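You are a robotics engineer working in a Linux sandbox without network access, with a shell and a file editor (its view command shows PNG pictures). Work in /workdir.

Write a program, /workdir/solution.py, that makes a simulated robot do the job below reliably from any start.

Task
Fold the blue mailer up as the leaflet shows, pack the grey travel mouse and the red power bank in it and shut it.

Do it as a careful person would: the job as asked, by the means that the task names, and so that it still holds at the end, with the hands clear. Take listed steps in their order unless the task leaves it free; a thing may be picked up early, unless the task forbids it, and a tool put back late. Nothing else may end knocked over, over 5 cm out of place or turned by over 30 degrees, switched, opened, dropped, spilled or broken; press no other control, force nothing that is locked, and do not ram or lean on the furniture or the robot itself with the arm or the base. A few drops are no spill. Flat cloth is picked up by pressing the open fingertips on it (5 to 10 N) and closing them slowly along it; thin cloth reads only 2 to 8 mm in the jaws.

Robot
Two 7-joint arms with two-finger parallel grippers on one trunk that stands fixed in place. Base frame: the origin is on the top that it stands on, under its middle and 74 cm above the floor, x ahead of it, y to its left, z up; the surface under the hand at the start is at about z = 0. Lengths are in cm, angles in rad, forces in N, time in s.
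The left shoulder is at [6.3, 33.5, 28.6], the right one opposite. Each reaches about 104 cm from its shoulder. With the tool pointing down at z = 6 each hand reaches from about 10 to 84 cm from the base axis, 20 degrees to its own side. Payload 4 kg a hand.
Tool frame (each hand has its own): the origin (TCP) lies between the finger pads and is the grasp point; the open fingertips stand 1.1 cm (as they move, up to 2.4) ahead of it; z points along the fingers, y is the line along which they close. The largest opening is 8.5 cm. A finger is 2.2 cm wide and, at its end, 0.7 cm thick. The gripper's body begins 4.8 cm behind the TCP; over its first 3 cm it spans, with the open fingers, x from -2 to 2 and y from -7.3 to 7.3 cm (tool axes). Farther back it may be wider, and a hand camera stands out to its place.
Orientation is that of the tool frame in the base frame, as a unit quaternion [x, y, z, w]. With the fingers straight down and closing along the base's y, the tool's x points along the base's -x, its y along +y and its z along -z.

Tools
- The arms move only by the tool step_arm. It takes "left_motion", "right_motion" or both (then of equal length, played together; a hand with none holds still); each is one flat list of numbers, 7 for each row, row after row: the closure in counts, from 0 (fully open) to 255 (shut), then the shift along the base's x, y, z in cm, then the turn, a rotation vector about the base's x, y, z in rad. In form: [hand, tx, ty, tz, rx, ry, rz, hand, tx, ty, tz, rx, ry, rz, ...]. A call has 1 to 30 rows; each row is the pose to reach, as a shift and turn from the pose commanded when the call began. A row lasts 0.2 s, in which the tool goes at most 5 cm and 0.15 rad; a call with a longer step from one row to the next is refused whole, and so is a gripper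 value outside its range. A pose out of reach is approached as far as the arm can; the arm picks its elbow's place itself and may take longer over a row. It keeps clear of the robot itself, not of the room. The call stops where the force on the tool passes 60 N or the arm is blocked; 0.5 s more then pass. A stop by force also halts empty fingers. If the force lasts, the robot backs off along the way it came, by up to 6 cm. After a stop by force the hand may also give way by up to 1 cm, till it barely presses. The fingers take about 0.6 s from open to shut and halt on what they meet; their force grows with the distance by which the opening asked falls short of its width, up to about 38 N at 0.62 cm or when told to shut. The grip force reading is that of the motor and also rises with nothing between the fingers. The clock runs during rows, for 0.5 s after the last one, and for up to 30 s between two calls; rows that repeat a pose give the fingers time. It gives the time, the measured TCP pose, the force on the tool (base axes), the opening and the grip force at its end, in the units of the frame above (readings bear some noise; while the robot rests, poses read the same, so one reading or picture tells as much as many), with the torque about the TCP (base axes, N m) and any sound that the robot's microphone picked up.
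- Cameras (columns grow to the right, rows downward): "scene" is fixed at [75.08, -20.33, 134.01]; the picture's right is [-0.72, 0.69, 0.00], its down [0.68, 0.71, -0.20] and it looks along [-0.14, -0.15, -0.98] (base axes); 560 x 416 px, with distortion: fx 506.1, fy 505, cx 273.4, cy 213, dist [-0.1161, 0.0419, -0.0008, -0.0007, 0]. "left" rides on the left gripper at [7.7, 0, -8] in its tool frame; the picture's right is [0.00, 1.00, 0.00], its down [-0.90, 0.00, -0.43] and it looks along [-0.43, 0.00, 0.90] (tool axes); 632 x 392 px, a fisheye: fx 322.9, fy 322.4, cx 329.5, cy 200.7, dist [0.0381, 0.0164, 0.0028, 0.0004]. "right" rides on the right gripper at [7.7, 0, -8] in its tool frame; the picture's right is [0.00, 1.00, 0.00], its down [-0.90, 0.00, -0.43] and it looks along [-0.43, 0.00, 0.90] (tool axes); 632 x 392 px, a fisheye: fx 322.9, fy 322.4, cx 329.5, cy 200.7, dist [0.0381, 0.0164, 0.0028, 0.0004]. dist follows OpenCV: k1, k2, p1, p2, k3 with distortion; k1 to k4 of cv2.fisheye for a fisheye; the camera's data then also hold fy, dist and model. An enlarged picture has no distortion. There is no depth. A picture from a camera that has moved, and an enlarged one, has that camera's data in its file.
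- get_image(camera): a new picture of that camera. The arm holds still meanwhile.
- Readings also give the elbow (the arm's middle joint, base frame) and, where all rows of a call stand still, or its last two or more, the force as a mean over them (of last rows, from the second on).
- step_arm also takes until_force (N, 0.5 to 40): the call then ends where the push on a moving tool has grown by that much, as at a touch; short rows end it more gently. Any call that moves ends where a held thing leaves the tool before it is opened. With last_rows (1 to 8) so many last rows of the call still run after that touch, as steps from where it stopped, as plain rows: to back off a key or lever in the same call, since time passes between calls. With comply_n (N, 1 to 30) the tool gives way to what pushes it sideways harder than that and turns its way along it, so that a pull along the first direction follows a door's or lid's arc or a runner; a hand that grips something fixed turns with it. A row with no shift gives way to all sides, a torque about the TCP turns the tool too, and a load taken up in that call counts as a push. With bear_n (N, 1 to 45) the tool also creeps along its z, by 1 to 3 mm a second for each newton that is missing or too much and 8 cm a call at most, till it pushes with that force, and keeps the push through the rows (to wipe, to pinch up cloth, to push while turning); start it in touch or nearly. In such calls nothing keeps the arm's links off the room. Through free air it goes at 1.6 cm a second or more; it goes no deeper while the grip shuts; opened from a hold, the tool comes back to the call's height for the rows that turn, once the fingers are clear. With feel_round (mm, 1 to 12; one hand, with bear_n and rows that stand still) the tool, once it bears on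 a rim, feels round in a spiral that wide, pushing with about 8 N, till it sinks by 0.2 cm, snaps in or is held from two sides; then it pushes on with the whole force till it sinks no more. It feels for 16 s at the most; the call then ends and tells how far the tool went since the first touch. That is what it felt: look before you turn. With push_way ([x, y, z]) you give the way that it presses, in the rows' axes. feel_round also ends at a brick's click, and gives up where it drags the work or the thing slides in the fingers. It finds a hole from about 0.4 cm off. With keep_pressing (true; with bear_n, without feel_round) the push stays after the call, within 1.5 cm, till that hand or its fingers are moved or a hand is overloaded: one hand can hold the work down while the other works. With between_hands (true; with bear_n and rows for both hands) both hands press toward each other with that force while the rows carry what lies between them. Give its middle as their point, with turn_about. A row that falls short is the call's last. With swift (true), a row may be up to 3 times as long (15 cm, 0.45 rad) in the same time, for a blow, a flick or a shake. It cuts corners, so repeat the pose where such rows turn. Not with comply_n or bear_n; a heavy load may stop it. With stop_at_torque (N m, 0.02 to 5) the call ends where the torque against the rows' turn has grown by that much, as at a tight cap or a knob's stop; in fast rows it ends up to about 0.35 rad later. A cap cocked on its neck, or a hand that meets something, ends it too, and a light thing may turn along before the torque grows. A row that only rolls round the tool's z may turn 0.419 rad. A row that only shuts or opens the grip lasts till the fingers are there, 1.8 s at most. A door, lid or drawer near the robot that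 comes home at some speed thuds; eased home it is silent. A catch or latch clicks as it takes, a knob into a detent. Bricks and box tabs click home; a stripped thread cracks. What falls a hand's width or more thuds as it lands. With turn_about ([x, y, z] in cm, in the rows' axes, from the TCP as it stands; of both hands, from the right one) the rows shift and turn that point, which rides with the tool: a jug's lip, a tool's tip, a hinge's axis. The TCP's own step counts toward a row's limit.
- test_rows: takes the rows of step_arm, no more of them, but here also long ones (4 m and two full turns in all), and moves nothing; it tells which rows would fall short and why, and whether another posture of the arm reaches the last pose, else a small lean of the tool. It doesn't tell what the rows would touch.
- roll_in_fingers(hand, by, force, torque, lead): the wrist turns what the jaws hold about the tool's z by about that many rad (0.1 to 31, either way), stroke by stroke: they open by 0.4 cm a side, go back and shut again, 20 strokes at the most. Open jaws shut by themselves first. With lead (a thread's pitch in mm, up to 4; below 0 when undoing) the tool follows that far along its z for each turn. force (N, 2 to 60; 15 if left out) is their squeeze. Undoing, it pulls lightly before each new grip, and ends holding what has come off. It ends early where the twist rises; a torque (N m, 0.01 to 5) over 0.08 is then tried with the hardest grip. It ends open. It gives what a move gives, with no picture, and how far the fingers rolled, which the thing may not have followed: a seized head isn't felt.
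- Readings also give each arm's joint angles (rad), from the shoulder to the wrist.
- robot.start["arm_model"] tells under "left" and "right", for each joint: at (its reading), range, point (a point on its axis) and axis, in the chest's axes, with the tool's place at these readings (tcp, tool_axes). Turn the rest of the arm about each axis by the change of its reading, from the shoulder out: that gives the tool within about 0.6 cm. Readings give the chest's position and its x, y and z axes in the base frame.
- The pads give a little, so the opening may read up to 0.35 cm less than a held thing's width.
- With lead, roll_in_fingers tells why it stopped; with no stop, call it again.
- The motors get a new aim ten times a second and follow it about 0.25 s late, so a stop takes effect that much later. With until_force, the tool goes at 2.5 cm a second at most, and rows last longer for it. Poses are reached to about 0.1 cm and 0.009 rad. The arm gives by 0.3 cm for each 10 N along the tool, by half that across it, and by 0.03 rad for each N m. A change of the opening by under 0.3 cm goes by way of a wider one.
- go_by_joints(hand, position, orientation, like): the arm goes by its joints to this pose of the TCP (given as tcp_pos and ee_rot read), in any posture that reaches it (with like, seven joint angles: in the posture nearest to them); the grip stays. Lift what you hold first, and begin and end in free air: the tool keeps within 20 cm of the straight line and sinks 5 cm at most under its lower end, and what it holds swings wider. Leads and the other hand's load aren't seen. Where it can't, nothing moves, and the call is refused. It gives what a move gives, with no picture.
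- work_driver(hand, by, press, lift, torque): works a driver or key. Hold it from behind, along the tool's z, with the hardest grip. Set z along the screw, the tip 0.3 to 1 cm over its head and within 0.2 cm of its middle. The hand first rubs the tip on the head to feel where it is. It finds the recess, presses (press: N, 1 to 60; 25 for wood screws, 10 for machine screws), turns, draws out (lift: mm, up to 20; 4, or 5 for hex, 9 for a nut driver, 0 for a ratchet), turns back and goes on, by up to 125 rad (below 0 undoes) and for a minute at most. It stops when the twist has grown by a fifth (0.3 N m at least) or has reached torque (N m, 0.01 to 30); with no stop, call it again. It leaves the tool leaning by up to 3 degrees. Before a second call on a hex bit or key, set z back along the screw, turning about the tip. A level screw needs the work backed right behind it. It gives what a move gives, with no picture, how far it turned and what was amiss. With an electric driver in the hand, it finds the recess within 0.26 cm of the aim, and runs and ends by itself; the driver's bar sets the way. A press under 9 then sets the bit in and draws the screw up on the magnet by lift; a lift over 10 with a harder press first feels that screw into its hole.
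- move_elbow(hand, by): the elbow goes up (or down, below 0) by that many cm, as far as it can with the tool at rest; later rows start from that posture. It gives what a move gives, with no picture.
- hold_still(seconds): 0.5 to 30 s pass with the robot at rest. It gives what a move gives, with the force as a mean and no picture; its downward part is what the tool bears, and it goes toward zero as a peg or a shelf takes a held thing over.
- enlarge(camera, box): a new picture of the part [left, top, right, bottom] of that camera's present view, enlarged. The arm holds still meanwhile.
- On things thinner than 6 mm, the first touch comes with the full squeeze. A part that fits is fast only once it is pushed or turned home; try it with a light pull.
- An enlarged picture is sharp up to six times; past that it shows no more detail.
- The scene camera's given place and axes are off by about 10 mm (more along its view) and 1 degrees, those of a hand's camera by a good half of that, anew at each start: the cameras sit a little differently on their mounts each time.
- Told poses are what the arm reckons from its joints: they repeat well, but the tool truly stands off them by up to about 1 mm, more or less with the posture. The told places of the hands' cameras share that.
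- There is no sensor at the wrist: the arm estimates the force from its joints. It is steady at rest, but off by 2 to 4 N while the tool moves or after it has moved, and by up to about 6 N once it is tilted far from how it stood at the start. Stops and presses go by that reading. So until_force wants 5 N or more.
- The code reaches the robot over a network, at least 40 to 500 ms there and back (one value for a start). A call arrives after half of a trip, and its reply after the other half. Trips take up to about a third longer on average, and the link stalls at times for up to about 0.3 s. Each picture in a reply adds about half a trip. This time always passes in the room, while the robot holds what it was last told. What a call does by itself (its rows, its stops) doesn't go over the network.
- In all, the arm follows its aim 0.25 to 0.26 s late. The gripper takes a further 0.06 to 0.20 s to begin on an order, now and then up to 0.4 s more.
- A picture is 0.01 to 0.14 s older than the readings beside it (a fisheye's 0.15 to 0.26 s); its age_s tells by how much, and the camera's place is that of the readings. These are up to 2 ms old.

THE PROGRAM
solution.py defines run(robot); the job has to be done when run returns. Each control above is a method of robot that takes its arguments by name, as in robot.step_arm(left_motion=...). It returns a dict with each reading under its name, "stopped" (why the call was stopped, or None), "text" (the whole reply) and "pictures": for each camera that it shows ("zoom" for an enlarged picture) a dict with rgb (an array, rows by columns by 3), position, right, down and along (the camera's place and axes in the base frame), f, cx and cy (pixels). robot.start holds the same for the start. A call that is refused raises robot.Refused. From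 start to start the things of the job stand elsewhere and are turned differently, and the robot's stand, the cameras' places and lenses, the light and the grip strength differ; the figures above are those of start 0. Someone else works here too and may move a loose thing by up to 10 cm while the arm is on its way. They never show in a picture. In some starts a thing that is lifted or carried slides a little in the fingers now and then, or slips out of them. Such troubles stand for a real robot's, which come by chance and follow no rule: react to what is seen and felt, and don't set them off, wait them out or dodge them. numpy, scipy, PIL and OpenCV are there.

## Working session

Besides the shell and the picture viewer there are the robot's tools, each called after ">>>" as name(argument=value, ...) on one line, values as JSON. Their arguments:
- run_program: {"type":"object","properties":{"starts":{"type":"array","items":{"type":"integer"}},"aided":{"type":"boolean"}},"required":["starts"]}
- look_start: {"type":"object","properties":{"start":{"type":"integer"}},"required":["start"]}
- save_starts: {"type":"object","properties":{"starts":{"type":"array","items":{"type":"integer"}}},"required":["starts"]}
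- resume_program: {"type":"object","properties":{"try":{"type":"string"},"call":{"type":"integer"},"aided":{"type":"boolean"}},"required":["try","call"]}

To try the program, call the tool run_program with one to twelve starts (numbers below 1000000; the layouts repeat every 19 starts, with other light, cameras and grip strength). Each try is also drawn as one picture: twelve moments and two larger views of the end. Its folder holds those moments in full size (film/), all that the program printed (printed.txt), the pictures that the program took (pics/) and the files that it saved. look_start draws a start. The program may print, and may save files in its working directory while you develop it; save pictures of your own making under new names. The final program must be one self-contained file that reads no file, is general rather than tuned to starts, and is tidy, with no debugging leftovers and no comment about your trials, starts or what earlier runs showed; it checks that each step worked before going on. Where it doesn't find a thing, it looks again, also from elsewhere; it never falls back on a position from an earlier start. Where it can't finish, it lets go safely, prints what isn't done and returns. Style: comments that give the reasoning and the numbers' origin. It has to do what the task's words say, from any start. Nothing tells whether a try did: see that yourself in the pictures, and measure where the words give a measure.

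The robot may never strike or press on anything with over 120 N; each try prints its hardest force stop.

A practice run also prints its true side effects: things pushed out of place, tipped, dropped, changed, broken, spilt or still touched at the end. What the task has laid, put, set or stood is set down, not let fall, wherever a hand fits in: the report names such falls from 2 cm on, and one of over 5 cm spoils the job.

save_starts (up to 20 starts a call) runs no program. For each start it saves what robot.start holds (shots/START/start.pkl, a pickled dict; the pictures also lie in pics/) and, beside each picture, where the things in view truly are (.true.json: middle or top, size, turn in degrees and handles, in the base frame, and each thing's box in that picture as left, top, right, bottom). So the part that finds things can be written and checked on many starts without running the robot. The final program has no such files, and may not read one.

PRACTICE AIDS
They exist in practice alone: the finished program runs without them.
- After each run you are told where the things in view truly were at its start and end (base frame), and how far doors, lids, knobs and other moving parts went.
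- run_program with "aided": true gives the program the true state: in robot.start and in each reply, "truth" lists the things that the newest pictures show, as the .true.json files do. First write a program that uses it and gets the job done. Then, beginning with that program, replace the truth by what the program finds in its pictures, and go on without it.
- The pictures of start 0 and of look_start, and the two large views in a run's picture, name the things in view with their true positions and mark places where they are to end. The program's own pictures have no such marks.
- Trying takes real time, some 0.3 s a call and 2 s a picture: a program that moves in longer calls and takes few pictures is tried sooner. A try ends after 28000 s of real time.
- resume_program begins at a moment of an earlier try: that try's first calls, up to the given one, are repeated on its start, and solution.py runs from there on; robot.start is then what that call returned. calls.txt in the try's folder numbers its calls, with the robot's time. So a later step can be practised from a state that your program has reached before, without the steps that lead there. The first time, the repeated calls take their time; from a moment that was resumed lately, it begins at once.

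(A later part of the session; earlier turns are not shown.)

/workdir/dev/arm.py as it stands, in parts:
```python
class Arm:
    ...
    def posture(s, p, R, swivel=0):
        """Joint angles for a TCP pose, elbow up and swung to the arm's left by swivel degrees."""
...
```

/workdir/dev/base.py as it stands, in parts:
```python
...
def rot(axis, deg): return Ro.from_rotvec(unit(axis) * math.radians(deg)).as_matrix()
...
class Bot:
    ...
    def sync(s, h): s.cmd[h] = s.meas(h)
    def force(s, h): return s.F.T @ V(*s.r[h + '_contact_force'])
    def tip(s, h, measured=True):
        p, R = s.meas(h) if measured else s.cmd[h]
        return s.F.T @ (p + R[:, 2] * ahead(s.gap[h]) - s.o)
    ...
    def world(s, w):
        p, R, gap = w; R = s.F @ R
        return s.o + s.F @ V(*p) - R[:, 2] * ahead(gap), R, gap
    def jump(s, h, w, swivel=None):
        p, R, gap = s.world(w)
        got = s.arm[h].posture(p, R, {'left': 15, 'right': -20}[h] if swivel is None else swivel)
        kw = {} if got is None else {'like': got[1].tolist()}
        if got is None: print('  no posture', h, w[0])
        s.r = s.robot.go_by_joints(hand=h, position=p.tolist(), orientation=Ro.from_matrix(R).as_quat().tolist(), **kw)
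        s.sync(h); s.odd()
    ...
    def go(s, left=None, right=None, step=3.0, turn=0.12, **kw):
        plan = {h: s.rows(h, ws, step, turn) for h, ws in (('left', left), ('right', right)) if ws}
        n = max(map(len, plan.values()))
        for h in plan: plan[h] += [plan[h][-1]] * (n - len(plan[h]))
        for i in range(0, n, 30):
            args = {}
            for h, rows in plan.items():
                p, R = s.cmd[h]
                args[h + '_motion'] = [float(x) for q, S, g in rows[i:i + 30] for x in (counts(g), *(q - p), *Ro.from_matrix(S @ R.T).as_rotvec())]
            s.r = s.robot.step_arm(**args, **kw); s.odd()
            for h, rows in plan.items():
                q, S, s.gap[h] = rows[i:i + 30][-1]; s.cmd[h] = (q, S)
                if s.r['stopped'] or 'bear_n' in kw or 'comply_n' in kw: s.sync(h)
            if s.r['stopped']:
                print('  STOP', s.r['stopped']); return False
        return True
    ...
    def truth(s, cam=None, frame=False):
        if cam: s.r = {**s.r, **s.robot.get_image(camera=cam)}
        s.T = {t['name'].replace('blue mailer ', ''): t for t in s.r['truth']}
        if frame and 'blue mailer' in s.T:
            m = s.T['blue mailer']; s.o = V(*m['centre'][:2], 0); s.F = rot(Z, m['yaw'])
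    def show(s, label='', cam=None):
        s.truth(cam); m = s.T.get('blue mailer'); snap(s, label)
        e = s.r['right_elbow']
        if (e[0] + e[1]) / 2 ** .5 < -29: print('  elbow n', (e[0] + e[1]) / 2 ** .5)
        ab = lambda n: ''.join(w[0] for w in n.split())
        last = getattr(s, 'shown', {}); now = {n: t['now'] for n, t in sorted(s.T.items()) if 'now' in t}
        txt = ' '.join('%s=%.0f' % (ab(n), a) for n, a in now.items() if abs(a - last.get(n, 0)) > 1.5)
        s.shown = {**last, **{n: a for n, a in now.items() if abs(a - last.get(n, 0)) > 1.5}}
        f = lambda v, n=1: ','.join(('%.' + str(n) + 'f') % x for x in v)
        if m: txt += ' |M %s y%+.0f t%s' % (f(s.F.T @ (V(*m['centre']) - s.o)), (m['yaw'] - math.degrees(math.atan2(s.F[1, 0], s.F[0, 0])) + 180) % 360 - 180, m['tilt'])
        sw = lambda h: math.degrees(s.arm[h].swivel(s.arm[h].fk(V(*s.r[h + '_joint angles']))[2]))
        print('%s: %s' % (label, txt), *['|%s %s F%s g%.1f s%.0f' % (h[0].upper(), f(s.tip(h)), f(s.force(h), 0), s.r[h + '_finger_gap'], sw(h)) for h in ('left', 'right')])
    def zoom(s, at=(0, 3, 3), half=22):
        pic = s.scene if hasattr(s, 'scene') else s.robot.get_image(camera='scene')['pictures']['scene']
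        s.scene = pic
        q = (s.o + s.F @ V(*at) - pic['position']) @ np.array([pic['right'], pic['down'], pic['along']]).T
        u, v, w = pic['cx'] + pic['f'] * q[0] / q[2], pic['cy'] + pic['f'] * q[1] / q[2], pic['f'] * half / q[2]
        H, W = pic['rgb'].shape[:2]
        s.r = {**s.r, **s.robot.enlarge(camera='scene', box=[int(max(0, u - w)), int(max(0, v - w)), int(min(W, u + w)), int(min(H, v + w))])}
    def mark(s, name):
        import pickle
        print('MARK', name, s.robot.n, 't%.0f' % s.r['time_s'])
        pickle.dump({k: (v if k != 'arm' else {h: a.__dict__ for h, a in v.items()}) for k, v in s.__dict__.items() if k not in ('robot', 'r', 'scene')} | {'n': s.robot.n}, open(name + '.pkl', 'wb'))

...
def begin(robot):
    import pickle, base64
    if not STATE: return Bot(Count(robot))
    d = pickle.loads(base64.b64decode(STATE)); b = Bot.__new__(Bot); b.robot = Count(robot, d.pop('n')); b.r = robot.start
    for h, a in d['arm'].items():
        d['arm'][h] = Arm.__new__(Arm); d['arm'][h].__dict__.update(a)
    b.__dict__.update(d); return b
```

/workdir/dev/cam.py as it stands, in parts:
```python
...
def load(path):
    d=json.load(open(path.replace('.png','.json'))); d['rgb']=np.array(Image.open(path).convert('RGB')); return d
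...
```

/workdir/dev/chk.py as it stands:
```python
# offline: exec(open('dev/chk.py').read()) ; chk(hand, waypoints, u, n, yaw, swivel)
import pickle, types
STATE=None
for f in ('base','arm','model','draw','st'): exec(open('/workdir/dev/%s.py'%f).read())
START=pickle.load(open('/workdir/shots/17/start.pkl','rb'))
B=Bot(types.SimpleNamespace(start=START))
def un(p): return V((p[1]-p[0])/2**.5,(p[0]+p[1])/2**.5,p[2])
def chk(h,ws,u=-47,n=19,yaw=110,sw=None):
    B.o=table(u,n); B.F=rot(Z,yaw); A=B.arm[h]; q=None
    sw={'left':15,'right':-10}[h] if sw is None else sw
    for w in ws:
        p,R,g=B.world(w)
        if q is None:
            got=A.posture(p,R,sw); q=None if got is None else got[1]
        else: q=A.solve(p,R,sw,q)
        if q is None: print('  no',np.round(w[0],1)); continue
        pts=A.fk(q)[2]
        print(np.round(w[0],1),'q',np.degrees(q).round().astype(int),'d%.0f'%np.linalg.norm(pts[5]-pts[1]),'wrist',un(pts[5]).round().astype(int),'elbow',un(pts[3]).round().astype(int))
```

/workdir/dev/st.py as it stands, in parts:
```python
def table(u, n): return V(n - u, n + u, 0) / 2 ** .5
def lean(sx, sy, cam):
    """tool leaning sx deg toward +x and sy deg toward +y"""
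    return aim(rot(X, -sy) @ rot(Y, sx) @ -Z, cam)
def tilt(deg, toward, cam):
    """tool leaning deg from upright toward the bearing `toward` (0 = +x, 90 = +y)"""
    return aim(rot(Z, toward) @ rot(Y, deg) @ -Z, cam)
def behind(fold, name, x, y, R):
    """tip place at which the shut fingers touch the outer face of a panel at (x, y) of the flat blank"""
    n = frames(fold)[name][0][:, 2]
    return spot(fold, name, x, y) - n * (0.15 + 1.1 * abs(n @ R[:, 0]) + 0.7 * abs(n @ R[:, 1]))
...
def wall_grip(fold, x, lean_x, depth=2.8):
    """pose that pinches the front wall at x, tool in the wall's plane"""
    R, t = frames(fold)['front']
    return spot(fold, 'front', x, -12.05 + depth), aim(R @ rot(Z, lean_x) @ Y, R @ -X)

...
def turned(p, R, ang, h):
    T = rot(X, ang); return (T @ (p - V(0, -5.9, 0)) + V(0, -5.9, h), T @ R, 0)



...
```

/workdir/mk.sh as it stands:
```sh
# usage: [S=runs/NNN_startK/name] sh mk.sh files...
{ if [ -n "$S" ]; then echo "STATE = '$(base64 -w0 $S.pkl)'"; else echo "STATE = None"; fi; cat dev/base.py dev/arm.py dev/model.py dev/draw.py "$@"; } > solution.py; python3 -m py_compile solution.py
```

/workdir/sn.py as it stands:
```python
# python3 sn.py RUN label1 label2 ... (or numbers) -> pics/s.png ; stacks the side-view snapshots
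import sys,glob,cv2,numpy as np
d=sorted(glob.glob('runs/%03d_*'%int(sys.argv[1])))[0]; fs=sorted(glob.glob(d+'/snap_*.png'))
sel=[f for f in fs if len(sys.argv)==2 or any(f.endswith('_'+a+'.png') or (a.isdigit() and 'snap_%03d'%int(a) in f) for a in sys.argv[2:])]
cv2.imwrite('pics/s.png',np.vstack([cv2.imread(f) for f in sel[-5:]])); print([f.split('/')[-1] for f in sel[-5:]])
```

>>> resume_program(try="019_start17", call=25, aided=true)

```text
start 17: the program ran to its end; ended at 99 s after 19 calls; force stops 0; side effects: none; picture: runs/023_start17/film.png
truly, at the start (base frame, cm): blue mailer middle [49.7, -31.3, 0.2], turned 147.0 degrees; grey travel mouse middle [61.4, -70.6, 1.1], turned 25.0 degrees; blue mailer inside top [49.4, -31.7, 0.3], turned 147.0 degrees; red power bank middle [27.0, -33.6, 0.9], turned 0.0 degrees; leaflet middle [36.2, -74.2, 13.3], turned 137.0 degrees; blue mailer right front ear middle [44.3, -17.3, 0.2], turned to -0.0 degrees (shut 90.0, open 0.0); blue mailer left lid wing middle [49.2, -52.5, 0.2], turned to 0.0 degrees (shut 90.0, open 0.0); blue mailer front wall middle [54.6, -23.8, 0.2], turned to 0.0 degrees (shut 90.0, open 0.0); blue mailer tuck flap middle [35.3, -53.6, 0.2], turned to -0.0 degrees (shut 90.0, open 0.0); blue mailer lid middle [39.9, -46.4, 0.2], turned to -0.0 degrees (shut 90.0, open 0.0); blue mailer left back ear middle [55.0, -45.4, 0.2], turned to 0.0 degrees (shut 90.0, open 0.0); blue mailer right outer wall middle [38.7, -24.3, 0.2], turned to -0.0 degrees (shut 90.0, open 0.0); blue mailer right wall top middle [35.8, -22.4, 0.2], turned to 0.0 degrees (shut 90.0, open 0.0); blue mailer right inner wall middle [32.9, -20.6, 0.2], turned to 0.0 degrees (shut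 90.0, open 0.0); blue mailer back wall middle [44.8, -39.0, 0.2], turned to -0.0 degrees (shut 90.0, open 0.0); blue mailer left front ear middle [64.7, -30.4, 0.2], turned to -0.0 degrees (shut 90.0, open 0.0)
truly, at the end (base frame, cm): blue mailer middle [47.9, -18.7, 0.2], turned 121.0 degrees; grey travel mouse middle [61.4, -70.6, 1.1], turned 25.0 degrees; blue mailer inside top [47.5, -18.9, 0.3], turned 121.0 degrees; red power bank middle [16.4, -31.9, 0.9], turned 20.0 degrees; blue mailer right inner wall middle [37.6, -1.7, 0.3], turned to 1.2 degrees (shut 90.0, open 0.0); blue mailer left lid wing middle [45.7, -32.9, 11.8], turned to 0.0 degrees (shut 90.0, open 0.0); blue mailer right wall top middle [39.4, -4.6, 0.2], turned to 1.2 degrees (shut 90.0, open 0.0); blue mailer right lid wing middle [34.3, -14.0, 11.8], turned to 0.0 degrees (shut 90.0, open 0.0); blue mailer right outer wall middle [41.2, -7.6, 0.2], turned to -0.0 degrees (shut 90.0, open 0.0); blue mailer right back ear middle [35.7, -11.9, 3.0], turned to -4.1 degrees (shut 90.0, open 0.0); blue mailer right front ear middle [47.8, -4.7, 2.9], turned to -11.3 degrees (shut 90.0, open 0.0); blue mailer left back ear middle [48.3, -32.6, 3.0], turned to -3.5 degrees (shut 90.0, open 0.0); blue mailer left inner wall middle [58.2, -35.8, 0.2], turned to 0.0 degrees (shut 90.0, open 0.0); blue mailer left wall top middle [56.4, -32.8, 0.2], turned to 0.0 degrees (shut 90.0, open 0.0); blue mailer left outer wall middle [54.6, -29.8, 0.2], turned to 0.0 degrees (shut 90.0, open 0.0); dishcloth middle [15.9, 5.5, 1.6], its own corners [[14.9, -0.7, 0.2], [6.7, 1.9, 0.1], [20.9, 16.9, 0.1], [30.6, 0.1, 0.1]], 33% lying open
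truly, parts that move: blue mailer right front ear turns from 90 (shut) to 0 (open) degrees: -0 at the start, -13 to -0 on the way, -11.3 at the end; blue mailer left lid wing turns from 90 (shut) to 0 (open) degrees: 0 at the start, 0 to 0 on the way, 0 at the end; blue mailer front wall turns from 90 (shut) to 0 (open) degrees: 0 at the start, 0 to 106.4 on the way, 75.6 at the end; blue mailer tuck flap turns from 90 (shut) to 0 (open) degrees: -0 at the start, -0.1 to 0.5 on the way, 0.5 at the end; blue mailer lid turns from 90 (shut) to 0 (open) degrees: -0 at the start, -0 to 10.2 on the way, 1 at the end; blue mailer left back ear turns from 90 (shut) to 0 (open) degrees: 0 at the start, -14.1 to 0 on the way, -3.5 at the end; blue mailer right outer wall turns from 90 (shut) to 0 (open) degrees: -0 at the start, -0.1 to 4.3 on the way, -0 at the end; blue mailer right wall top turns from 90 (shut) to 0 (open) degrees: 0 at the start, 0 to 3.4 on the way, 1.2 at the end
tilted: fw=38 |M 0.0,-0.3,7.5 y+0 t10 |L 3.4,-9.0,8.1 F-2,-2,-0 g0.3 s13 |R -33.1,5.6,24.9 F1,0,1 g8.5 s-35
  elbow n -30.68136323568429
under: fw=35 |M 0.0,-0.3,7.3 y+0 t7 |L 3.4,-9.0,8.1 F-2,-4,1 g0.3 s13 |R -4.9,25.5,5.7 F-2,4,-1 g0.0 s-43
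  elbow n -30.752073913802946
down: bw=3 fw=106 l=3 |M 0.0,-0.1,1.3 y+0 t11 |L 3.5,-5.6,3.5 F-0,-5,2 g0.3 s-7 |R -5.0,25.5,5.7 F-1,4,-2 g0.0 s-43
  elbow n -30.752073913802946
let go: fw=78 |M 0.4,0.9,1.4 y+1 t12 |L 6.9,-4.9,10.6 F-3,-2,-2 g4.0 s-10 |R -5.0,25.5,5.7 F0,4,-2 g0.0 s-43
  elbow n -30.766216049426685
hold: bw=10 l=7 rbe=3 rfe=-11 row=4 rwt=3 |M 0.5,0.4,1.6 y+2 t7 |L 14.6,-0.0,1.2 F2,-2,24 g8.5 s55 |R -5.0,25.5,5.7 F-1,3,-3 g0.0 s-43
MARK hold 33 t78
b60: bw=53 fw=76 l=10 rbe=-0 row=2 |M 0.0,0.0,0.6 y+0 t3 |L 14.0,-1.0,1.1 F2,-2,21 g8.5 s55 |R -5.0,17.0,16.5 F-1,4,-3 g0.0 s-44
b105: bw=99 l=8 |M 0.0,0.0,0.3 y+0 t1 |L 14.0,-1.0,1.1 F2,-1,21 g8.5 s55 |R -4.5,2.2,19.5 F-1,4,-0 g0.0 s-43
slid: bw=120 l=1 rbe=-2 row=-0 |M 0.0,0.0,0.2 y+0 t0 |L 14.0,-1.0,1.1 F1,-1,21 g8.5 s55 |R -4.0,4.2,5.2 F-1,3,3 g0.0 s-39
b140: bw=136 rbe=-9 |M -0.1,-0.1,0.2 y+0 t0 |L 14.0,-1.0,1.1 F1,-2,21 g8.5 s55 |R -4.0,2.8,4.3 F-0,5,3 g0.0 s-39
crease 144: bw=140 lbe=-6 rbe=-11 |M -0.2,-0.3,0.2 y+1 t0 |L 14.0,-1.0,1.1 F-1,-2,20 g8.5 s55 |R -4.0,2.3,4.0 F-1,9,9 g0.0 s-39
crease 149: bw=144 lbe=-14 rbe=-15 |M -0.2,-0.3,0.2 y+1 t0 |L 14.0,-1.0,1.1 F-1,-3,19 g8.5 s55 |R -4.0,2.0,3.7 F-2,12,13 g0.0 s-40
rel: bw=75 lbe=-4 rbe=-4 |M -0.2,-0.3,0.2 y+1 t0 |L 14.0,-1.0,1.1 F0,-2,19 g8.5 s55 |R -22.0,8.9,14.0 F0,3,-0 g0.0 s-35
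free: rwt=1 |M 0.4,-0.3,0.2 y+1 t0 |L 22.1,-0.0,12.0 F-1,-3,-2 g8.5 s43 |R -22.0,8.9,14.0 F0,3,-0 g0.0 s-35
MARK back 42 t98
```

```bash
cd /workdir
ls runs/023_start17 runs/023_start17/pics; tail -5 runs/023_start17/calls.txt | cut -c1-200
```

```text
runs/023_start17:
back.pkl
calls.txt
film
film.png
hold.pkl
pics
printed.txt
snap_013_tilted.png
snap_014_under.png
snap_015_down.png
snap_016_let_go.png
snap_017_hold.png
snap_018_b60.png
snap_019_b105.png
snap_020_slid.png
snap_021_b140.png
snap_022_crease_144.png
snap_023_crease_149.png
snap_024_rel.png
snap_025_free.png
solution.py

runs/023_start17/pics:
037_scene.json
037_scene.png
058_scene.json
058_scene.png
059_scene.json
059_scene.png
060_zoom.json
060_zoom.png
40 96.3 s step_arm
41 97.9 s step_arm
42 98.1 s get_image
43 98.3 s get_image
44 98.5 s enlarge
```

View /workdir/runs/023_start17/film.png

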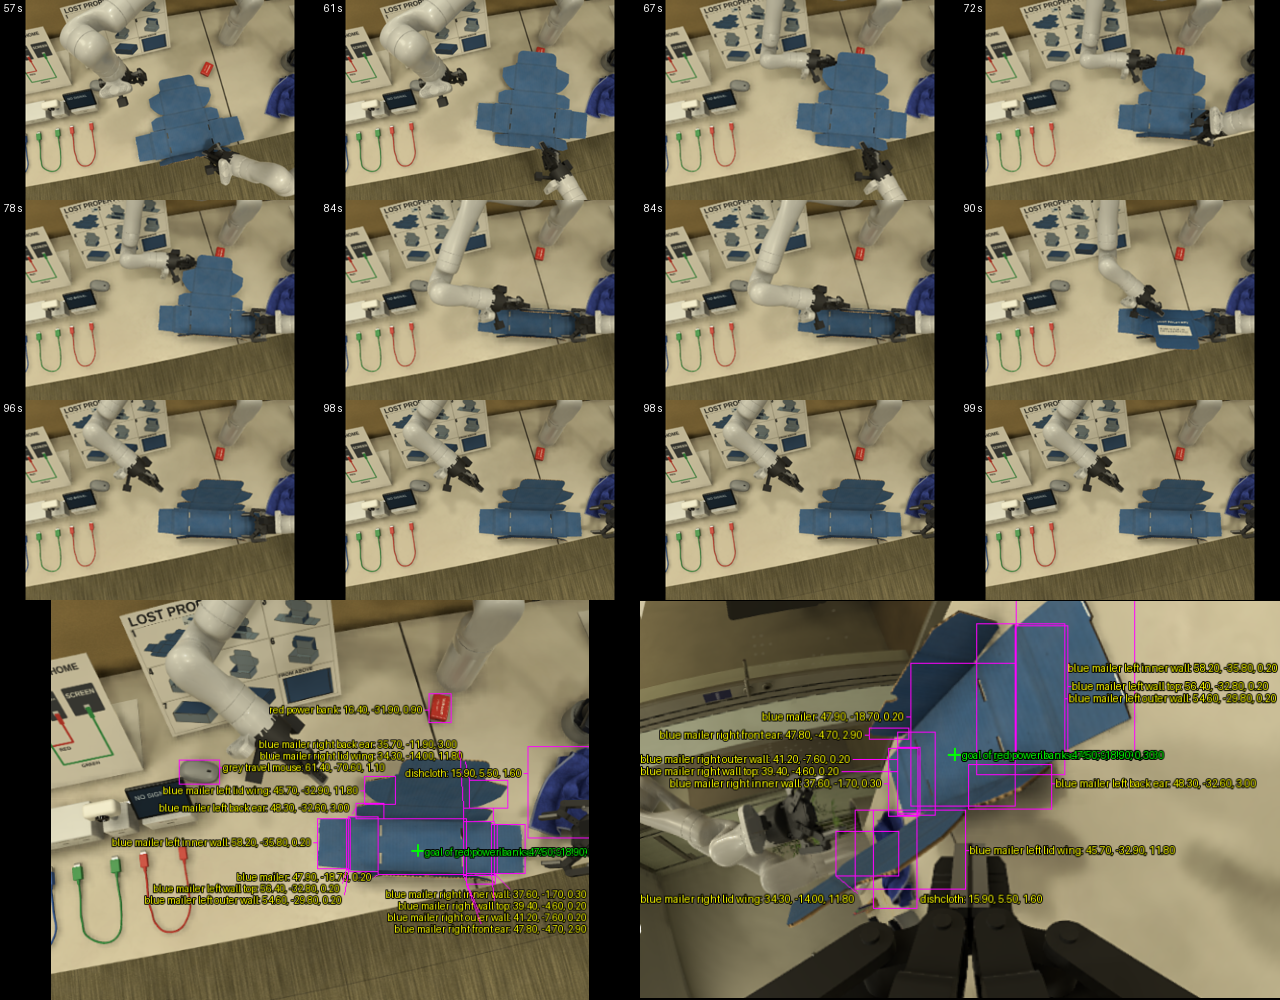

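```bash
cd /workdir && cat >> dev/st.py <<'EOF'

SIDE = {1: 'right', -1: 'left'}
WORK = {1: 'left', -1: 'right'}
OUT = {1: 0, -1: 180}
def hold_floor(b, s):
    """the hand of end s presses the floor"""
    h = WORK[s]; R = tilt(28, OUT[s], -s * X)
    b.jump(h, ((s * 10, 0, 17), R, 5), 15 if s > 0 else -10)
    b.go(**{h: [((s * 10, 0, 17), R, 5), ((s * 3, 0, 4), R, 5)]})
    b.go(**{h: [((s * 2, 0, -0.1), R, 5)]}, step=0.7); b.show('hold')
def unhold(b, s):
    h = WORK[s]; R = tilt(28, OUT[s], -s * X)
    b.go(**{h: [((s * 2, 0, 1.5), R, 5), ((s * 10, 0, 17), R, 5)]}, step=2)

def st_ears(b, s):
    h = WORK[s]; hold_floor(b, -s); R = tilt(50, OUT[s], -Y)
    b.jump(h, ((s * 22, 0, 13), R, 0), 15 if s > 0 else -10)
    for wall, e in (('back', 1), ('front', -1)):
        name = '%s %s ear' % (SIDE[s], wall); w = b.fold_true[wall]
        at = lambda a: (behind({wall: w, name: a}, name, s * 13.2, e * 8.2, R), R, 0)
        b.go(**{h: [((s * 20, e * 10, 9), R, 0), ((s * 13.5, e * 10, 2), R, 0)]})
        b.go(**{h: [at(a) for a in range(0, 91, 15)]}, step=1); b.show(wall + '90')
        b.go(**{h: [at(a) for a in range(105, 166, 15)]}, step=1); b.show(wall + '165')
        b.go(**{h: [at(a) for a in (140, 115, 90)] + [((s * 15, e * 3, 3), R, 0), ((s * 22, 0, 9), R, 0)]}, step=1.5); b.show('rel')
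    unhold(b, -s); b.truth('scene', frame=True)
EOF
cat > dev/e.py <<'EOF'
def run(robot):
    b = begin(robot); b.truth('scene', frame=True)
    st_ears(b, -1); b.mark('ears1'); st_ears(b, 1); b.mark('ears2')
    b.zoom(half=25)
EOF
S=runs/023_start17/back sh mk.sh dev/st.py dev/e.py
```

```text
(no output)
```

>>> resume_program(try="023_start17", call=42, aided=true)

```text
start 17: the program ran to its end; ended at 179 s after 31 calls; force stops 0; side effects: none; picture: runs/024_start17/film.png
truly, at the start (base frame, cm): blue mailer middle [49.7, -31.3, 0.2], turned 147.0 degrees; grey travel mouse middle [61.4, -70.6, 1.1], turned 25.0 degrees; blue mailer inside top [49.4, -31.7, 0.3], turned 147.0 degrees; red power bank middle [27.0, -33.6, 0.9], turned 0.0 degrees; leaflet middle [36.2, -74.2, 13.3], turned 137.0 degrees; blue mailer right front ear middle [44.3, -17.3, 0.2], turned to -0.0 degrees (shut 90.0, open 0.0); blue mailer left lid wing middle [49.2, -52.5, 0.2], turned to 0.0 degrees (shut 90.0, open 0.0); blue mailer front wall middle [54.6, -23.8, 0.2], turned to 0.0 degrees (shut 90.0, open 0.0); blue mailer tuck flap middle [35.3, -53.6, 0.2], turned to -0.0 degrees (shut 90.0, open 0.0); blue mailer lid middle [39.9, -46.4, 0.2], turned to -0.0 degrees (shut 90.0, open 0.0); blue mailer left back ear middle [55.0, -45.4, 0.2], turned to 0.0 degrees (shut 90.0, open 0.0); blue mailer right outer wall middle [38.7, -24.3, 0.2], turned to -0.0 degrees (shut 90.0, open 0.0); blue mailer right wall top middle [35.8, -22.4, 0.2], turned to 0.0 degrees (shut 90.0, open 0.0); blue mailer right inner wall middle [32.9, -20.6, 0.2], turned to 0.0 degrees (shut 90.0, open 0.0); blue mailer back wall middle [44.8, -39.0, 0.2], turned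 to -0.0 degrees (shut 90.0, open 0.0); blue mailer left front ear middle [64.7, -30.4, 0.2], turned to -0.0 degrees (shut 90.0, open 0.0)
truly, at the end (base frame, cm): blue mailer middle [49.3, -19.1, 0.2], turned 119.0 degrees; grey travel mouse middle [61.4, -70.6, 1.1], turned 25.0 degrees; blue mailer inside top [49.0, -19.3, 0.3], turned 119.0 degrees; red power bank middle [16.4, -31.9, 0.9], turned 20.0 degrees; blue mailer left lid wing middle [44.2, -34.5, 10.7], turned to 0.0 degrees (shut 90.0, open 0.0); blue mailer left back ear middle [49.5, -30.0, 4.1], turned to 87.3 degrees (shut 90.0, open 0.0); blue mailer left front ear middle [61.4, -26.2, 2.9], turned to -11.9 degrees (shut 90.0, open 0.0); blue mailer lid middle [38.9, -24.8, 10.6], turned to 0.4 degrees (shut 90.0, open 0.0); blue mailer left outer wall middle [55.6, -30.5, 0.2], turned to 0.0 degrees (shut 90.0, open 0.0); blue mailer left wall top middle [57.3, -33.6, 0.2], turned to 0.0 degrees (shut 90.0, open 0.0); blue mailer tuck flap middle [35.3, -26.9, 18.1], turned to 0.4 degrees (shut 90.0, open 0.0); blue mailer front wall middle [55.2, -15.9, 3.2], turned to 75.3 degrees (shut 90.0, open 0.0); blue mailer left inner wall middle [58.9, -36.6, 0.2], turned to 0.0 degrees (shut 90.0, open 0.0); blue mailer back wall middle [42.8, -22.7, 2.9], turned to 60.2 degrees (shut 90.0, open 0.0); blue mailer right inner wall middle [39.7, -1.7, 0.3], turned to 1.0 degrees (shut 90.0, open 0.0); blue mailer right lid wing middle [33.6, -15.2, 10.7], turned to 0.7 degrees (shut 90.0, open 0.0)
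truly, parts that move: blue mailer right front ear turns from 90 (shut) to 0 (open) degrees: -0 at the start, -13 to -0 on the way, -11.3 at the end; blue mailer left lid wing turns from 90 (shut) to 0 (open) degrees: 0 at the start, 0 to 0 on the way, 0 at the end; blue mailer front wall turns from 90 (shut) to 0 (open) degrees: 0 at the start, 0 to 106.4 on the way, 75.3 at the end; blue mailer tuck flap turns from 90 (shut) to 0 (open) degrees: -0 at the start, -0.1 to 0.5 on the way, 0.4 at the end; blue mailer lid turns from 90 (shut) to 0 (open) degrees: -0 at the start, -0 to 10.2 on the way, 0.4 at the end; blue mailer left back ear turns from 90 (shut) to 0 (open) degrees: 0 at the start, -14.1 to 169.9 on the way, 87.3 at the end; blue mailer right outer wall turns from 90 (shut) to 0 (open) degrees: -0 at the start, -0.1 to 4.3 on the way, 0 at the end; blue mailer right wall top turns from 90 (shut) to 0 (open) degrees: 0 at the start, 0 to 3.4 on the way, 1 at the end
hold:  |M -1.1,-0.9,0.2 y-3 t0 |L 1.9,-0.1,0.7 F5,-1,13 g5.1 s10 |R -22.2,9.7,14.0 F0,1,-1 g0.0 s-35
back90: lbe=106 |M -1.1,-0.9,0.2 y-2 t0 |L 1.8,-0.1,0.7 F3,-2,14 g5.0 s10 |R -10.2,2.9,3.4 F-3,2,-0 g0.0 s-17
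back165: bw=61 lbe=170 |M -1.1,-0.9,0.2 y-2 t0 |L 1.8,-0.1,0.7 F2,-2,13 g5.0 s10 |R -6.2,4.5,3.0 F-0,1,1 g0.0 s-18
rel: lbe=87 |M -1.1,-0.9,0.2 y-2 t0 |L 1.8,-0.1,0.7 F1,-3,13 g5.0 s10 |R -22.0,0.0,9.0 F0,3,-0 g0.0 s-18
  >> right hand out of reach, approached as far as the arm can: row 2 (row 2: joint 6 at its end (1 is at the shoulder); short by 1.6 cm and 0.0 rad)
front90:  |M -1.2,-1.0,0.2 y-2 t0 |L 1.8,-0.1,0.7 F1,-4,13 g5.0 s10 |R -17.9,3.7,10.2 F-0,2,-0 g0.0 s-39
front165:  |M -1.2,-1.0,0.2 y-2 t0 |L 1.8,-0.1,0.7 F2,-3,13 g5.0 s10 |R -13.9,2.2,9.9 F-1,3,0 g0.0 s-40
  >> right hand out of reach, approached as far as the arm can: row 12 (row 12: joint 6 at its end (1 is at the shoulder); short by 1.0 cm and 0.017 rad)
rel:  |M -1.2,-1.0,0.2 y-2 t0 |L 1.8,-0.1,0.7 F0,-3,13 g5.0 s10 |R -26.1,5.0,12.8 F2,3,-0 g0.0 s-41
MARK ears1 57 t134
hold:  |M 0.0,0.0,0.2 y+0 t0 |L 11.2,1.3,17.0 F-3,-3,-0 g5.0 s14 |R -2.2,-0.0,0.7 F-2,5,19 g5.1 s-12
  >> left hand out of reach, approached as far as the arm can: row 1 (row 1: joint 4, 5 at its end (1 is at the shoulder); short by 1.9 cm and 0.0 rad)
back90:  |M 0.1,-0.0,0.2 y+0 t0 |L 18.2,-5.4,14.8 F-1,-1,-2 g0.0 s21 |R -2.2,-0.1,0.7 F-2,5,18 g5.1 s-12
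back165:  |M 0.1,-0.0,0.2 y+0 t0 |L 14.4,-4.1,13.9 F-1,-2,1 g0.0 s18 |R -2.2,-0.1,0.7 F-1,5,18 g5.1 s-12
rel:  |M 0.1,-0.0,0.2 y+0 t0 |L 30.2,-9.3,19.8 F-2,-4,0 g0.0 s43 |R -2.2,-0.1,0.7 F-2,4,18 g5.1 s-12
front90:  |M 0.1,-0.0,0.2 y+0 t0 |L 18.2,-12.3,14.1 F0,-2,-0 g0.0 s23 |R -2.2,-0.1,0.7 F-1,5,18 g5.1 s-12
front165:  |M 0.1,-0.0,0.2 y+0 t0 |L 14.3,-13.8,13.7 F0,-3,1 g0.0 s25 |R -2.2,-0.1,0.7 F-2,5,18 g5.1 s-12
rel:  |M 0.1,-0.0,0.2 y+0 t0 |L 30.1,-9.3,19.8 F-1,-4,0 g0.0 s30 |R -2.2,-0.1,0.7 F-3,5,18 g5.1 s-12
MARK ears2 71 t178
```

```bash
cd /workdir
python3 sn.py 24 26 27 28 29 33
```

```text
['snap_026_hold.png', 'snap_027_back90.png', 'snap_028_back165.png', 'snap_029_rel.png', 'snap_033_hold.png']
```

View /workdir/pics/s.png

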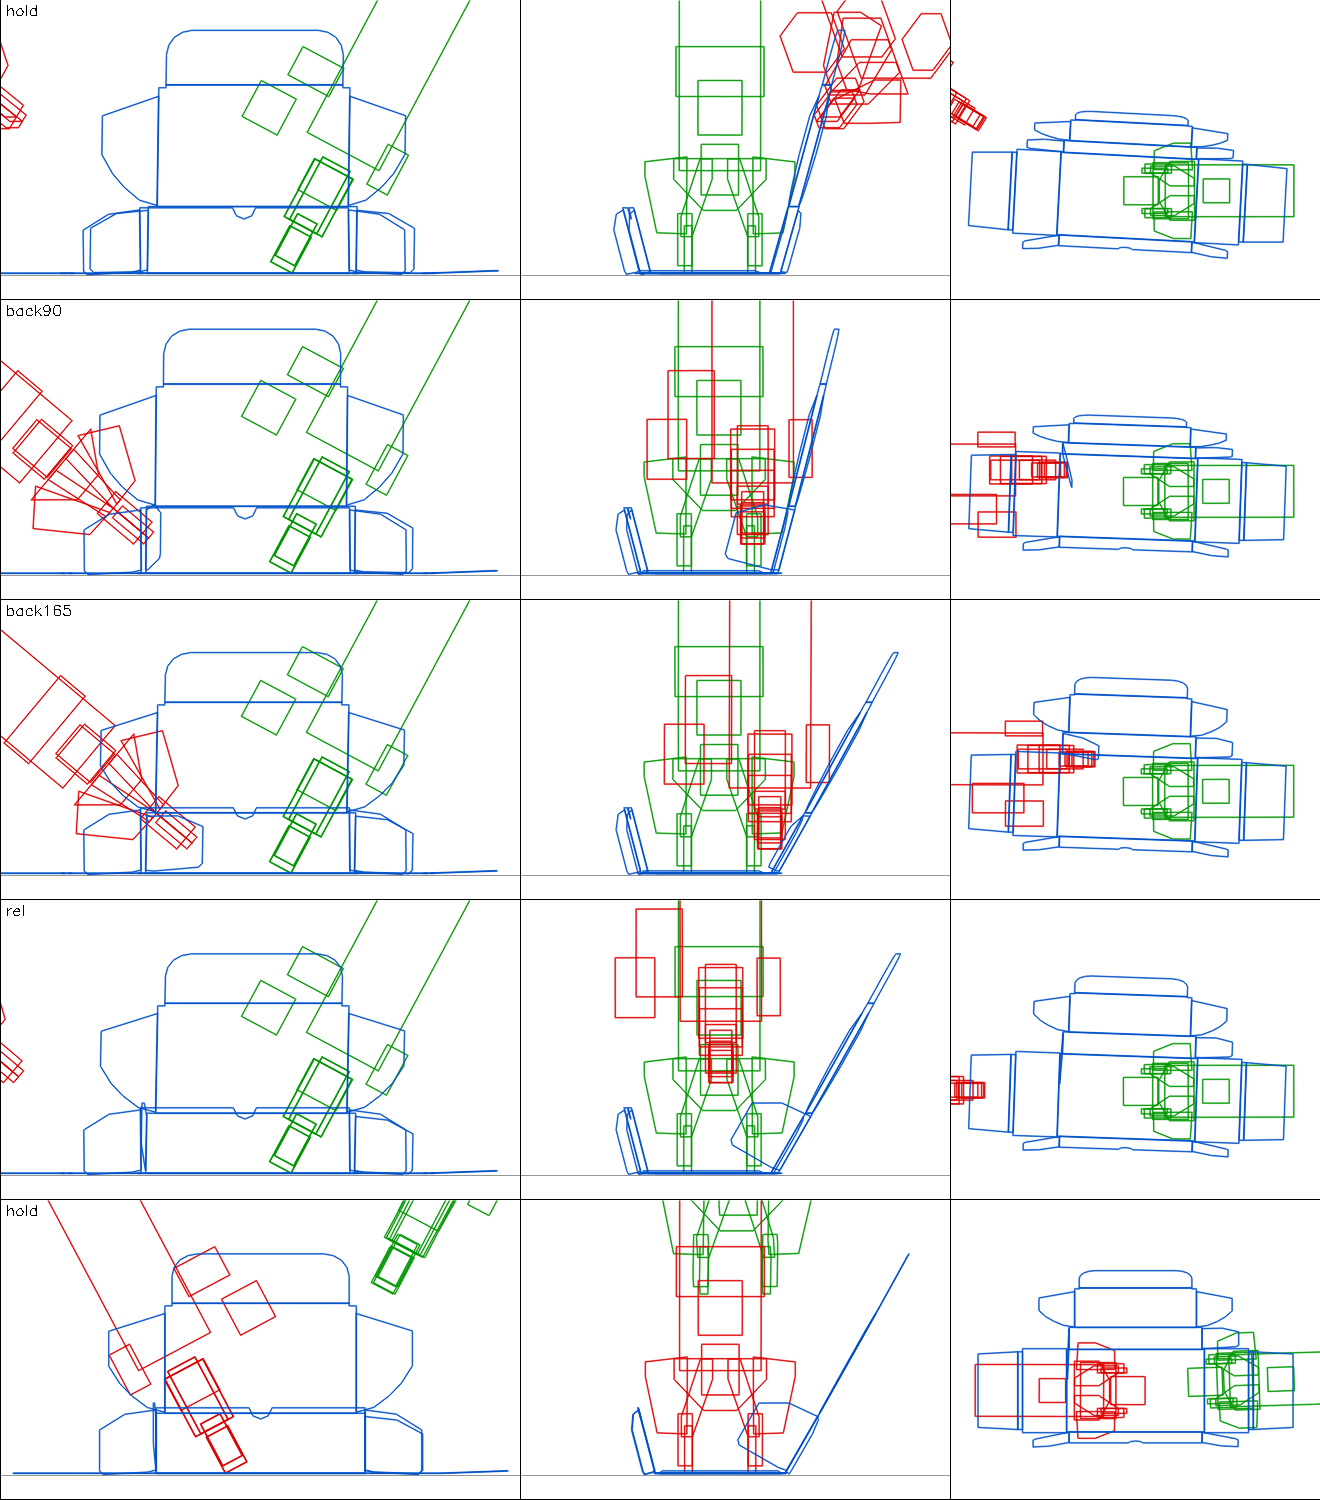

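```bash
cd /workdir
cat > dev/scan.py <<'EOF'
exec(open('/workdir/dev/chk.py').read())
def margin(h,w,u,n,yaw):
    B.o=table(u,n); B.F=rot(Z,yaw); A=B.arm[h]; p,R,g=B.world(w); best=-99
    d=np.linalg.norm(p-31*R[:,2]-A.point[1])
    for sw in ((15,40) if h=='left' else (-5,-30)):
        got=A.posture(p,R,sw)
        if got is not None:
            q=np.degrees(got[1]); best=max(best,min(145-q[3],q[3]-5,117-abs(q[5]),126-abs(q[1])))
    return best,d
def ws(s):
    o=OUT[s]; return [((s*16,-9.5,6),tilt(50,o,-Y),0),((s*16,9.5,6),tilt(50,o,-Y),0),((s*24,-2,1.3),tilt(50,o,-Y),0),((s*18,0,8),tilt(70,o,-Y),0),((s*9,0,3),tilt(0,o,-Y),0),((s*2,0,1),tilt(28,o,-s*X),5),((s*3,-7,3),lean(s*25,-20,-s*X),0)]
for u,n,yaw in ((-47,19,110),(-47,19,100),(-47,17,95),(-47,15,100),(-50,17,100),(-47,13,105),(-50,14,105),(-52,12,110)):
    print(u,n,yaw,table(u,n).round(),*[WORK[s][0]+' '+' '.join('%3.0f/%2.0f'%margin(WORK[s],w,u,n,yaw) for w in ws(s)) for s in (1,-1)],sep=' | ')
EOF
python3 dev/scan.py; python3 -c "
import json,glob
for k in range(19):
    T={}
    for f in glob.glob('/workdir/shots/%d/pics/*.true.json'%k):
        d=json.load(open(f))
        for t in (d if isinstance(d,list) else d['things']): T[t['name']]=t
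    un=lambda p:'(%.0f,%.0f)'%((p[1]-p[0])/2**.5,(p[0]+p[1])/2**.5)
    print(k,*['%s%s y%s'%(n.split()[-1],un(t['centre']),t.get('yaw')) for n,t in T.items() if 'centre' in t and 'now' not in t])
"
```

```text
-47 | 19 | 110 | [ 47. -20.   0.] | l  24/37   1/24   6/27   5/26  62/59  51/50  67/60 | r  25/68  41/54  21/68  11/67  39/45  44/47  36/63
-47 | 19 | 100 | [ 47. -20.   0.] | l  38/44   7/28  20/34  18/33  61/59  54/52  54/64 | r  38/63  47/48  36/62  25/61  36/43  38/44  42/61
-47 | 17 | 95 | [ 45. -21.   0.] | l  43/46  11/29  26/37  23/36  60/60  57/53  49/66 | r  43/60  40/45  41/59  31/58  32/41  32/41  47/58
-47 | 15 | 100 | [ 44. -23.   0.] | l  34/42   6/27  16/32  14/31  60/60  55/52  57/63 | r  38/62  46/48  35/62  24/61  31/40  33/42  45/58
-50 | 17 | 100 | [ 47. -23.   0.] | l  41/45  12/30  22/36  20/35  56/63  61/55  46/66 | r  32/65  47/51  29/65  19/64  37/44  40/45  40/62
-47 | 13 | 105 | [ 42. -24.   0.] | l  26/38   3/25   7/27   6/27  60/60  53/51  64/61 | r  32/63  44/51  28/64  17/63  29/40  33/42  44/58
-50 | 14 | 105 | [ 45. -25.   0.] | l  32/41   9/28  13/30  11/30  56/63  60/54  55/64 | r  26/66  40/54  22/67  11/66  35/42  40/45  39/61
-52 | 12 | 110 | [ 45. -28.   0.] | l  28/39  12/30   9/28   8/28  53/65  63/56  56/63 | r  15/70  31/58   8/71  -2/70  36/43  44/47  35/62
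0 mailer(-68,19) y115.0 mouse(-92,2) y-40.0 bank(-45,-6) y-127.0 leaflet(-66,-26) y138.0
1 mailer(-71,16) y133.0 mouse(-90,-6) y103.0 bank(-42,-9) y177.0 leaflet(-61,-27) y137.0 dishcloth(-7,15) yNone
2 mailer(-63,20) y165.0 mouse(-89,-8) y-164.0 bank(-44,-2) y162.0 leaflet(-70,-26) y138.0 dishcloth(-7,15) yNone
3 mailer(-71,17) y124.0 mouse(-91,-2) y105.0 bank(-46,-4) y8.0 leaflet(-62,-28) y135.0
4 mailer(-70,16) y125.0 mouse(-88,-3) y98.0 bank(-45,2) y-106.0 leaflet(-70,-27) y132.0 dishcloth(-7,15) yNone
5 mailer(-67,15) y127.0 mouse(-86,-2) y2.0 bank(-46,-13) y129.0 leaflet(-77,-28) y135.0 dishcloth(-7,15) yNone
6 mailer(-72,16) y120.0 mouse(-89,-4) y-171.0 bank(-44,-3) y144.0 leaflet(-69,-25) y134.0
7 mailer(-66,15) y106.0 mouse(-88,-5) y164.0 bank(-38,2) y38.0 leaflet(-63,-25) y131.0
8 mailer(-70,17) y116.0 mouse(-89,-5) y12.0 bank(-45,-11) y67.0 dishcloth(-7,15) yNone leaflet(-61,-27) y134.0
9 mailer(-63,20) y125.0 mouse(-94,-7) y-76.0 bank(-43,-1) y42.0 leaflet(-62,-27) y134.0 dishcloth(-7,15) yNone
10 mailer(-65,16) y129.0 mouse(-88,-7) y82.0 bank(-50,-14) y-174.0 dishcloth(-7,15) yNone leaflet(-77,-25) y135.0
11 mailer(-61,13) y142.0 mouse(-89,3) y146.0 bank(-43,0) y-22.0 leaflet(-64,-27) y135.0
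12 mailer(-65,13) y103.0 mouse(-90,1) y60.0 bank(-39,4) y-160.0 leaflet(-68,-25) y137.0
13 mailer(-63,16) y126.0 mouse(-91,-1) y171.0 bank(-40,-6) y16.0 leaflet(-68,-26) y133.0
14 mailer(-70,17) y125.0 mouse(-86,-6) y156.0 bank(-39,1) y-32.0 leaflet(-63,-27) y136.0
15 mailer(-66,16) y142.0 mouse(-88,-4) y92.0 bank(-46,-1) y-138.0 leaflet(-67,-27) y133.0 dishcloth(-7,15) yNone
16 mailer(-65,20) y130.0 mouse(-89,3) y35.0 bank(-45,-1) y-137.0 leaflet(-63,-27) y136.0
17 mailer(-57,13) y147.0 mouse(-93,-7) y25.0 bank(-43,-5) y0.0 leaflet(-78,-27) y137.0
18 mailer(-61,20) y146.0 mouse(-88,-5) y-47.0 bank(-46,-9) y34.0 leaflet(-75,-26) y133.0 dishcloth(-7,15) yNone
```

```bash
cd /workdir
python3 - <<'EOF'
s=open('dev/base.py').read()
s=s.replace("""                if s.r['stopped'] or 'bear_n' in kw or 'comply_n' in kw: s.sync(h)
            if s.r['stopped']:""","""                if s.r['stopped'] or 'bear_n' in kw or 'comply_n' in kw or h + ' hand out of reach' in s.r['text']: s.sync(h)
            if s.r['stopped']:""")
s=s.replace("""g%.1f s%.0f' % (h[0].upper(), f(s.tip(h)), f(s.force(h), 0), s.r[h + '_finger_gap'], sw(h))""","""g%.1f s%.0f q%s' % (h[0].upper(), f(s.tip(h)), f(s.force(h), 0), s.r[h + '_finger_gap'], sw(h), f(np.degrees(s.r[h + '_joint angles'][3:]), 0))""")
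s=s.replace("for h in ('left', 'right')])\n    def zoom","for h in ('left', 'right') if s.moved(h)])\n    def moved(s, h):\n        last = s.__dict__.setdefault('was', {}); now = np.r_[s.r[h + '_tcp_pos'], s.r[h + '_finger_gap']]\n        m = h not in last or np.abs(last[h] - now).max() > 0.15; last[h] = now\n        return m\n    def zoom")
open('dev/base.py','w').write(s)
s=open('dev/st.py').read()
s=s[:s.index("def hold_floor")]
s+='''def hold_floor(b, s):
    """the hand of end s presses the floor"""
    h = WORK[s]; R = tilt(28, OUT[s], -s * X)
    b.go(**{h: [((s * 12, -0.5, 14), R, 4), ((s * 3, -0.5, 4), R, 4)]})
    b.go(**{h: [((s * 2, -0.5, -0.2), R, 4)]}, step=0.7); b.show('hold')
def unhold(b, s):
    h = WORK[s]; R = tilt(28, OUT[s], -s * X)
    b.go(**{h: [((s * 2, -0.5, 1.5), R, 4), ((s * 12, -0.5, 14), R, 4), ((s * 22, -0.5, 16), R, 4)]}, step=2)

def pinch_front(b):
    p, R = wall_grip({'front': b.fold_true['front']}, 3.5, 25)
    b.go(left=[(p - 10 * R[:, 2], R, 4)])
    b.go(left=[(p, R, 4), (p, R, 0), (p, R, 0)]); b.grip = (p, R); b.show('pinch')
def leave_front(b):
    p, R = b.grip
    b.go(left=[(p, R, 0)], step=1)
    b.go(left=[(p, R, 4), (p - 10 * R[:, 2], R, 4)]); b.show('let go', 'scene'); b.truth(frame=True)

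def st_turn(b):
    b.go(right=[((-25, 5, 25), tilt(45, 180, -Y), 0)], left=[((20, -8, 15), tilt(45, 0, -X), 4)])
    pinch_front(b); up = turned(*b.grip, 0, 1.5)
    b.go(left=[up], step=1)
    b.o = table(-48, 17); b.F = rot(Z, 95)
    b.go(left=[up], step=1.5, turn=0.05); leave_front(b)

def st_ears(b, s):
    h = WORK[s]; hold_floor(b, -s); R = tilt(50, OUT[s], -Y)
    b.go(**{h: [((s * 22, 0, 13), R, 0)]})
    for wall, e in (('back', 1), ('front', -1)):
        name = '%s %s ear' % (SIDE[s], wall); w = b.fold_true[wall]
        at = lambda a: (behind({wall: w, name: a}, name, s * 13.2, e * 7.8, R), R, 0)
        b.go(**{h: [((s * 19, e * 3, 9), R, 0), ((s * 18, e * 10, 7), R, 0), ((s * 13.5, e * 10, 2), R, 0)]})
        b.go(**{h: [at(a) for a in range(0, 166, 15)]}, step=1); b.show(wall + '165')
        b.go(**{h: [at(a) for a in (140, 115, 90)] + [((s * 15, e * 3, 3), R, 0), ((s * 22, 0, 9), R, 0)]}, step=1.5); b.show('rel', 'scene')
    unhold(b, -s); b.truth('scene', frame=True)
'''
open('dev/st.py','w').write(s)
EOF
cat > dev/e.py <<'EOF'
def run(robot):
    b = begin(robot); b.truth('scene', frame=True)
    st_turn(b); b.mark('turned')
    st_ears(b, -1); b.mark('ears1'); st_ears(b, 1); b.mark('ears2')
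    b.zoom(half=25)
EOF
S=runs/023_start17/back sh mk.sh dev/st.py dev/e.py
```

```text
(no output)
```

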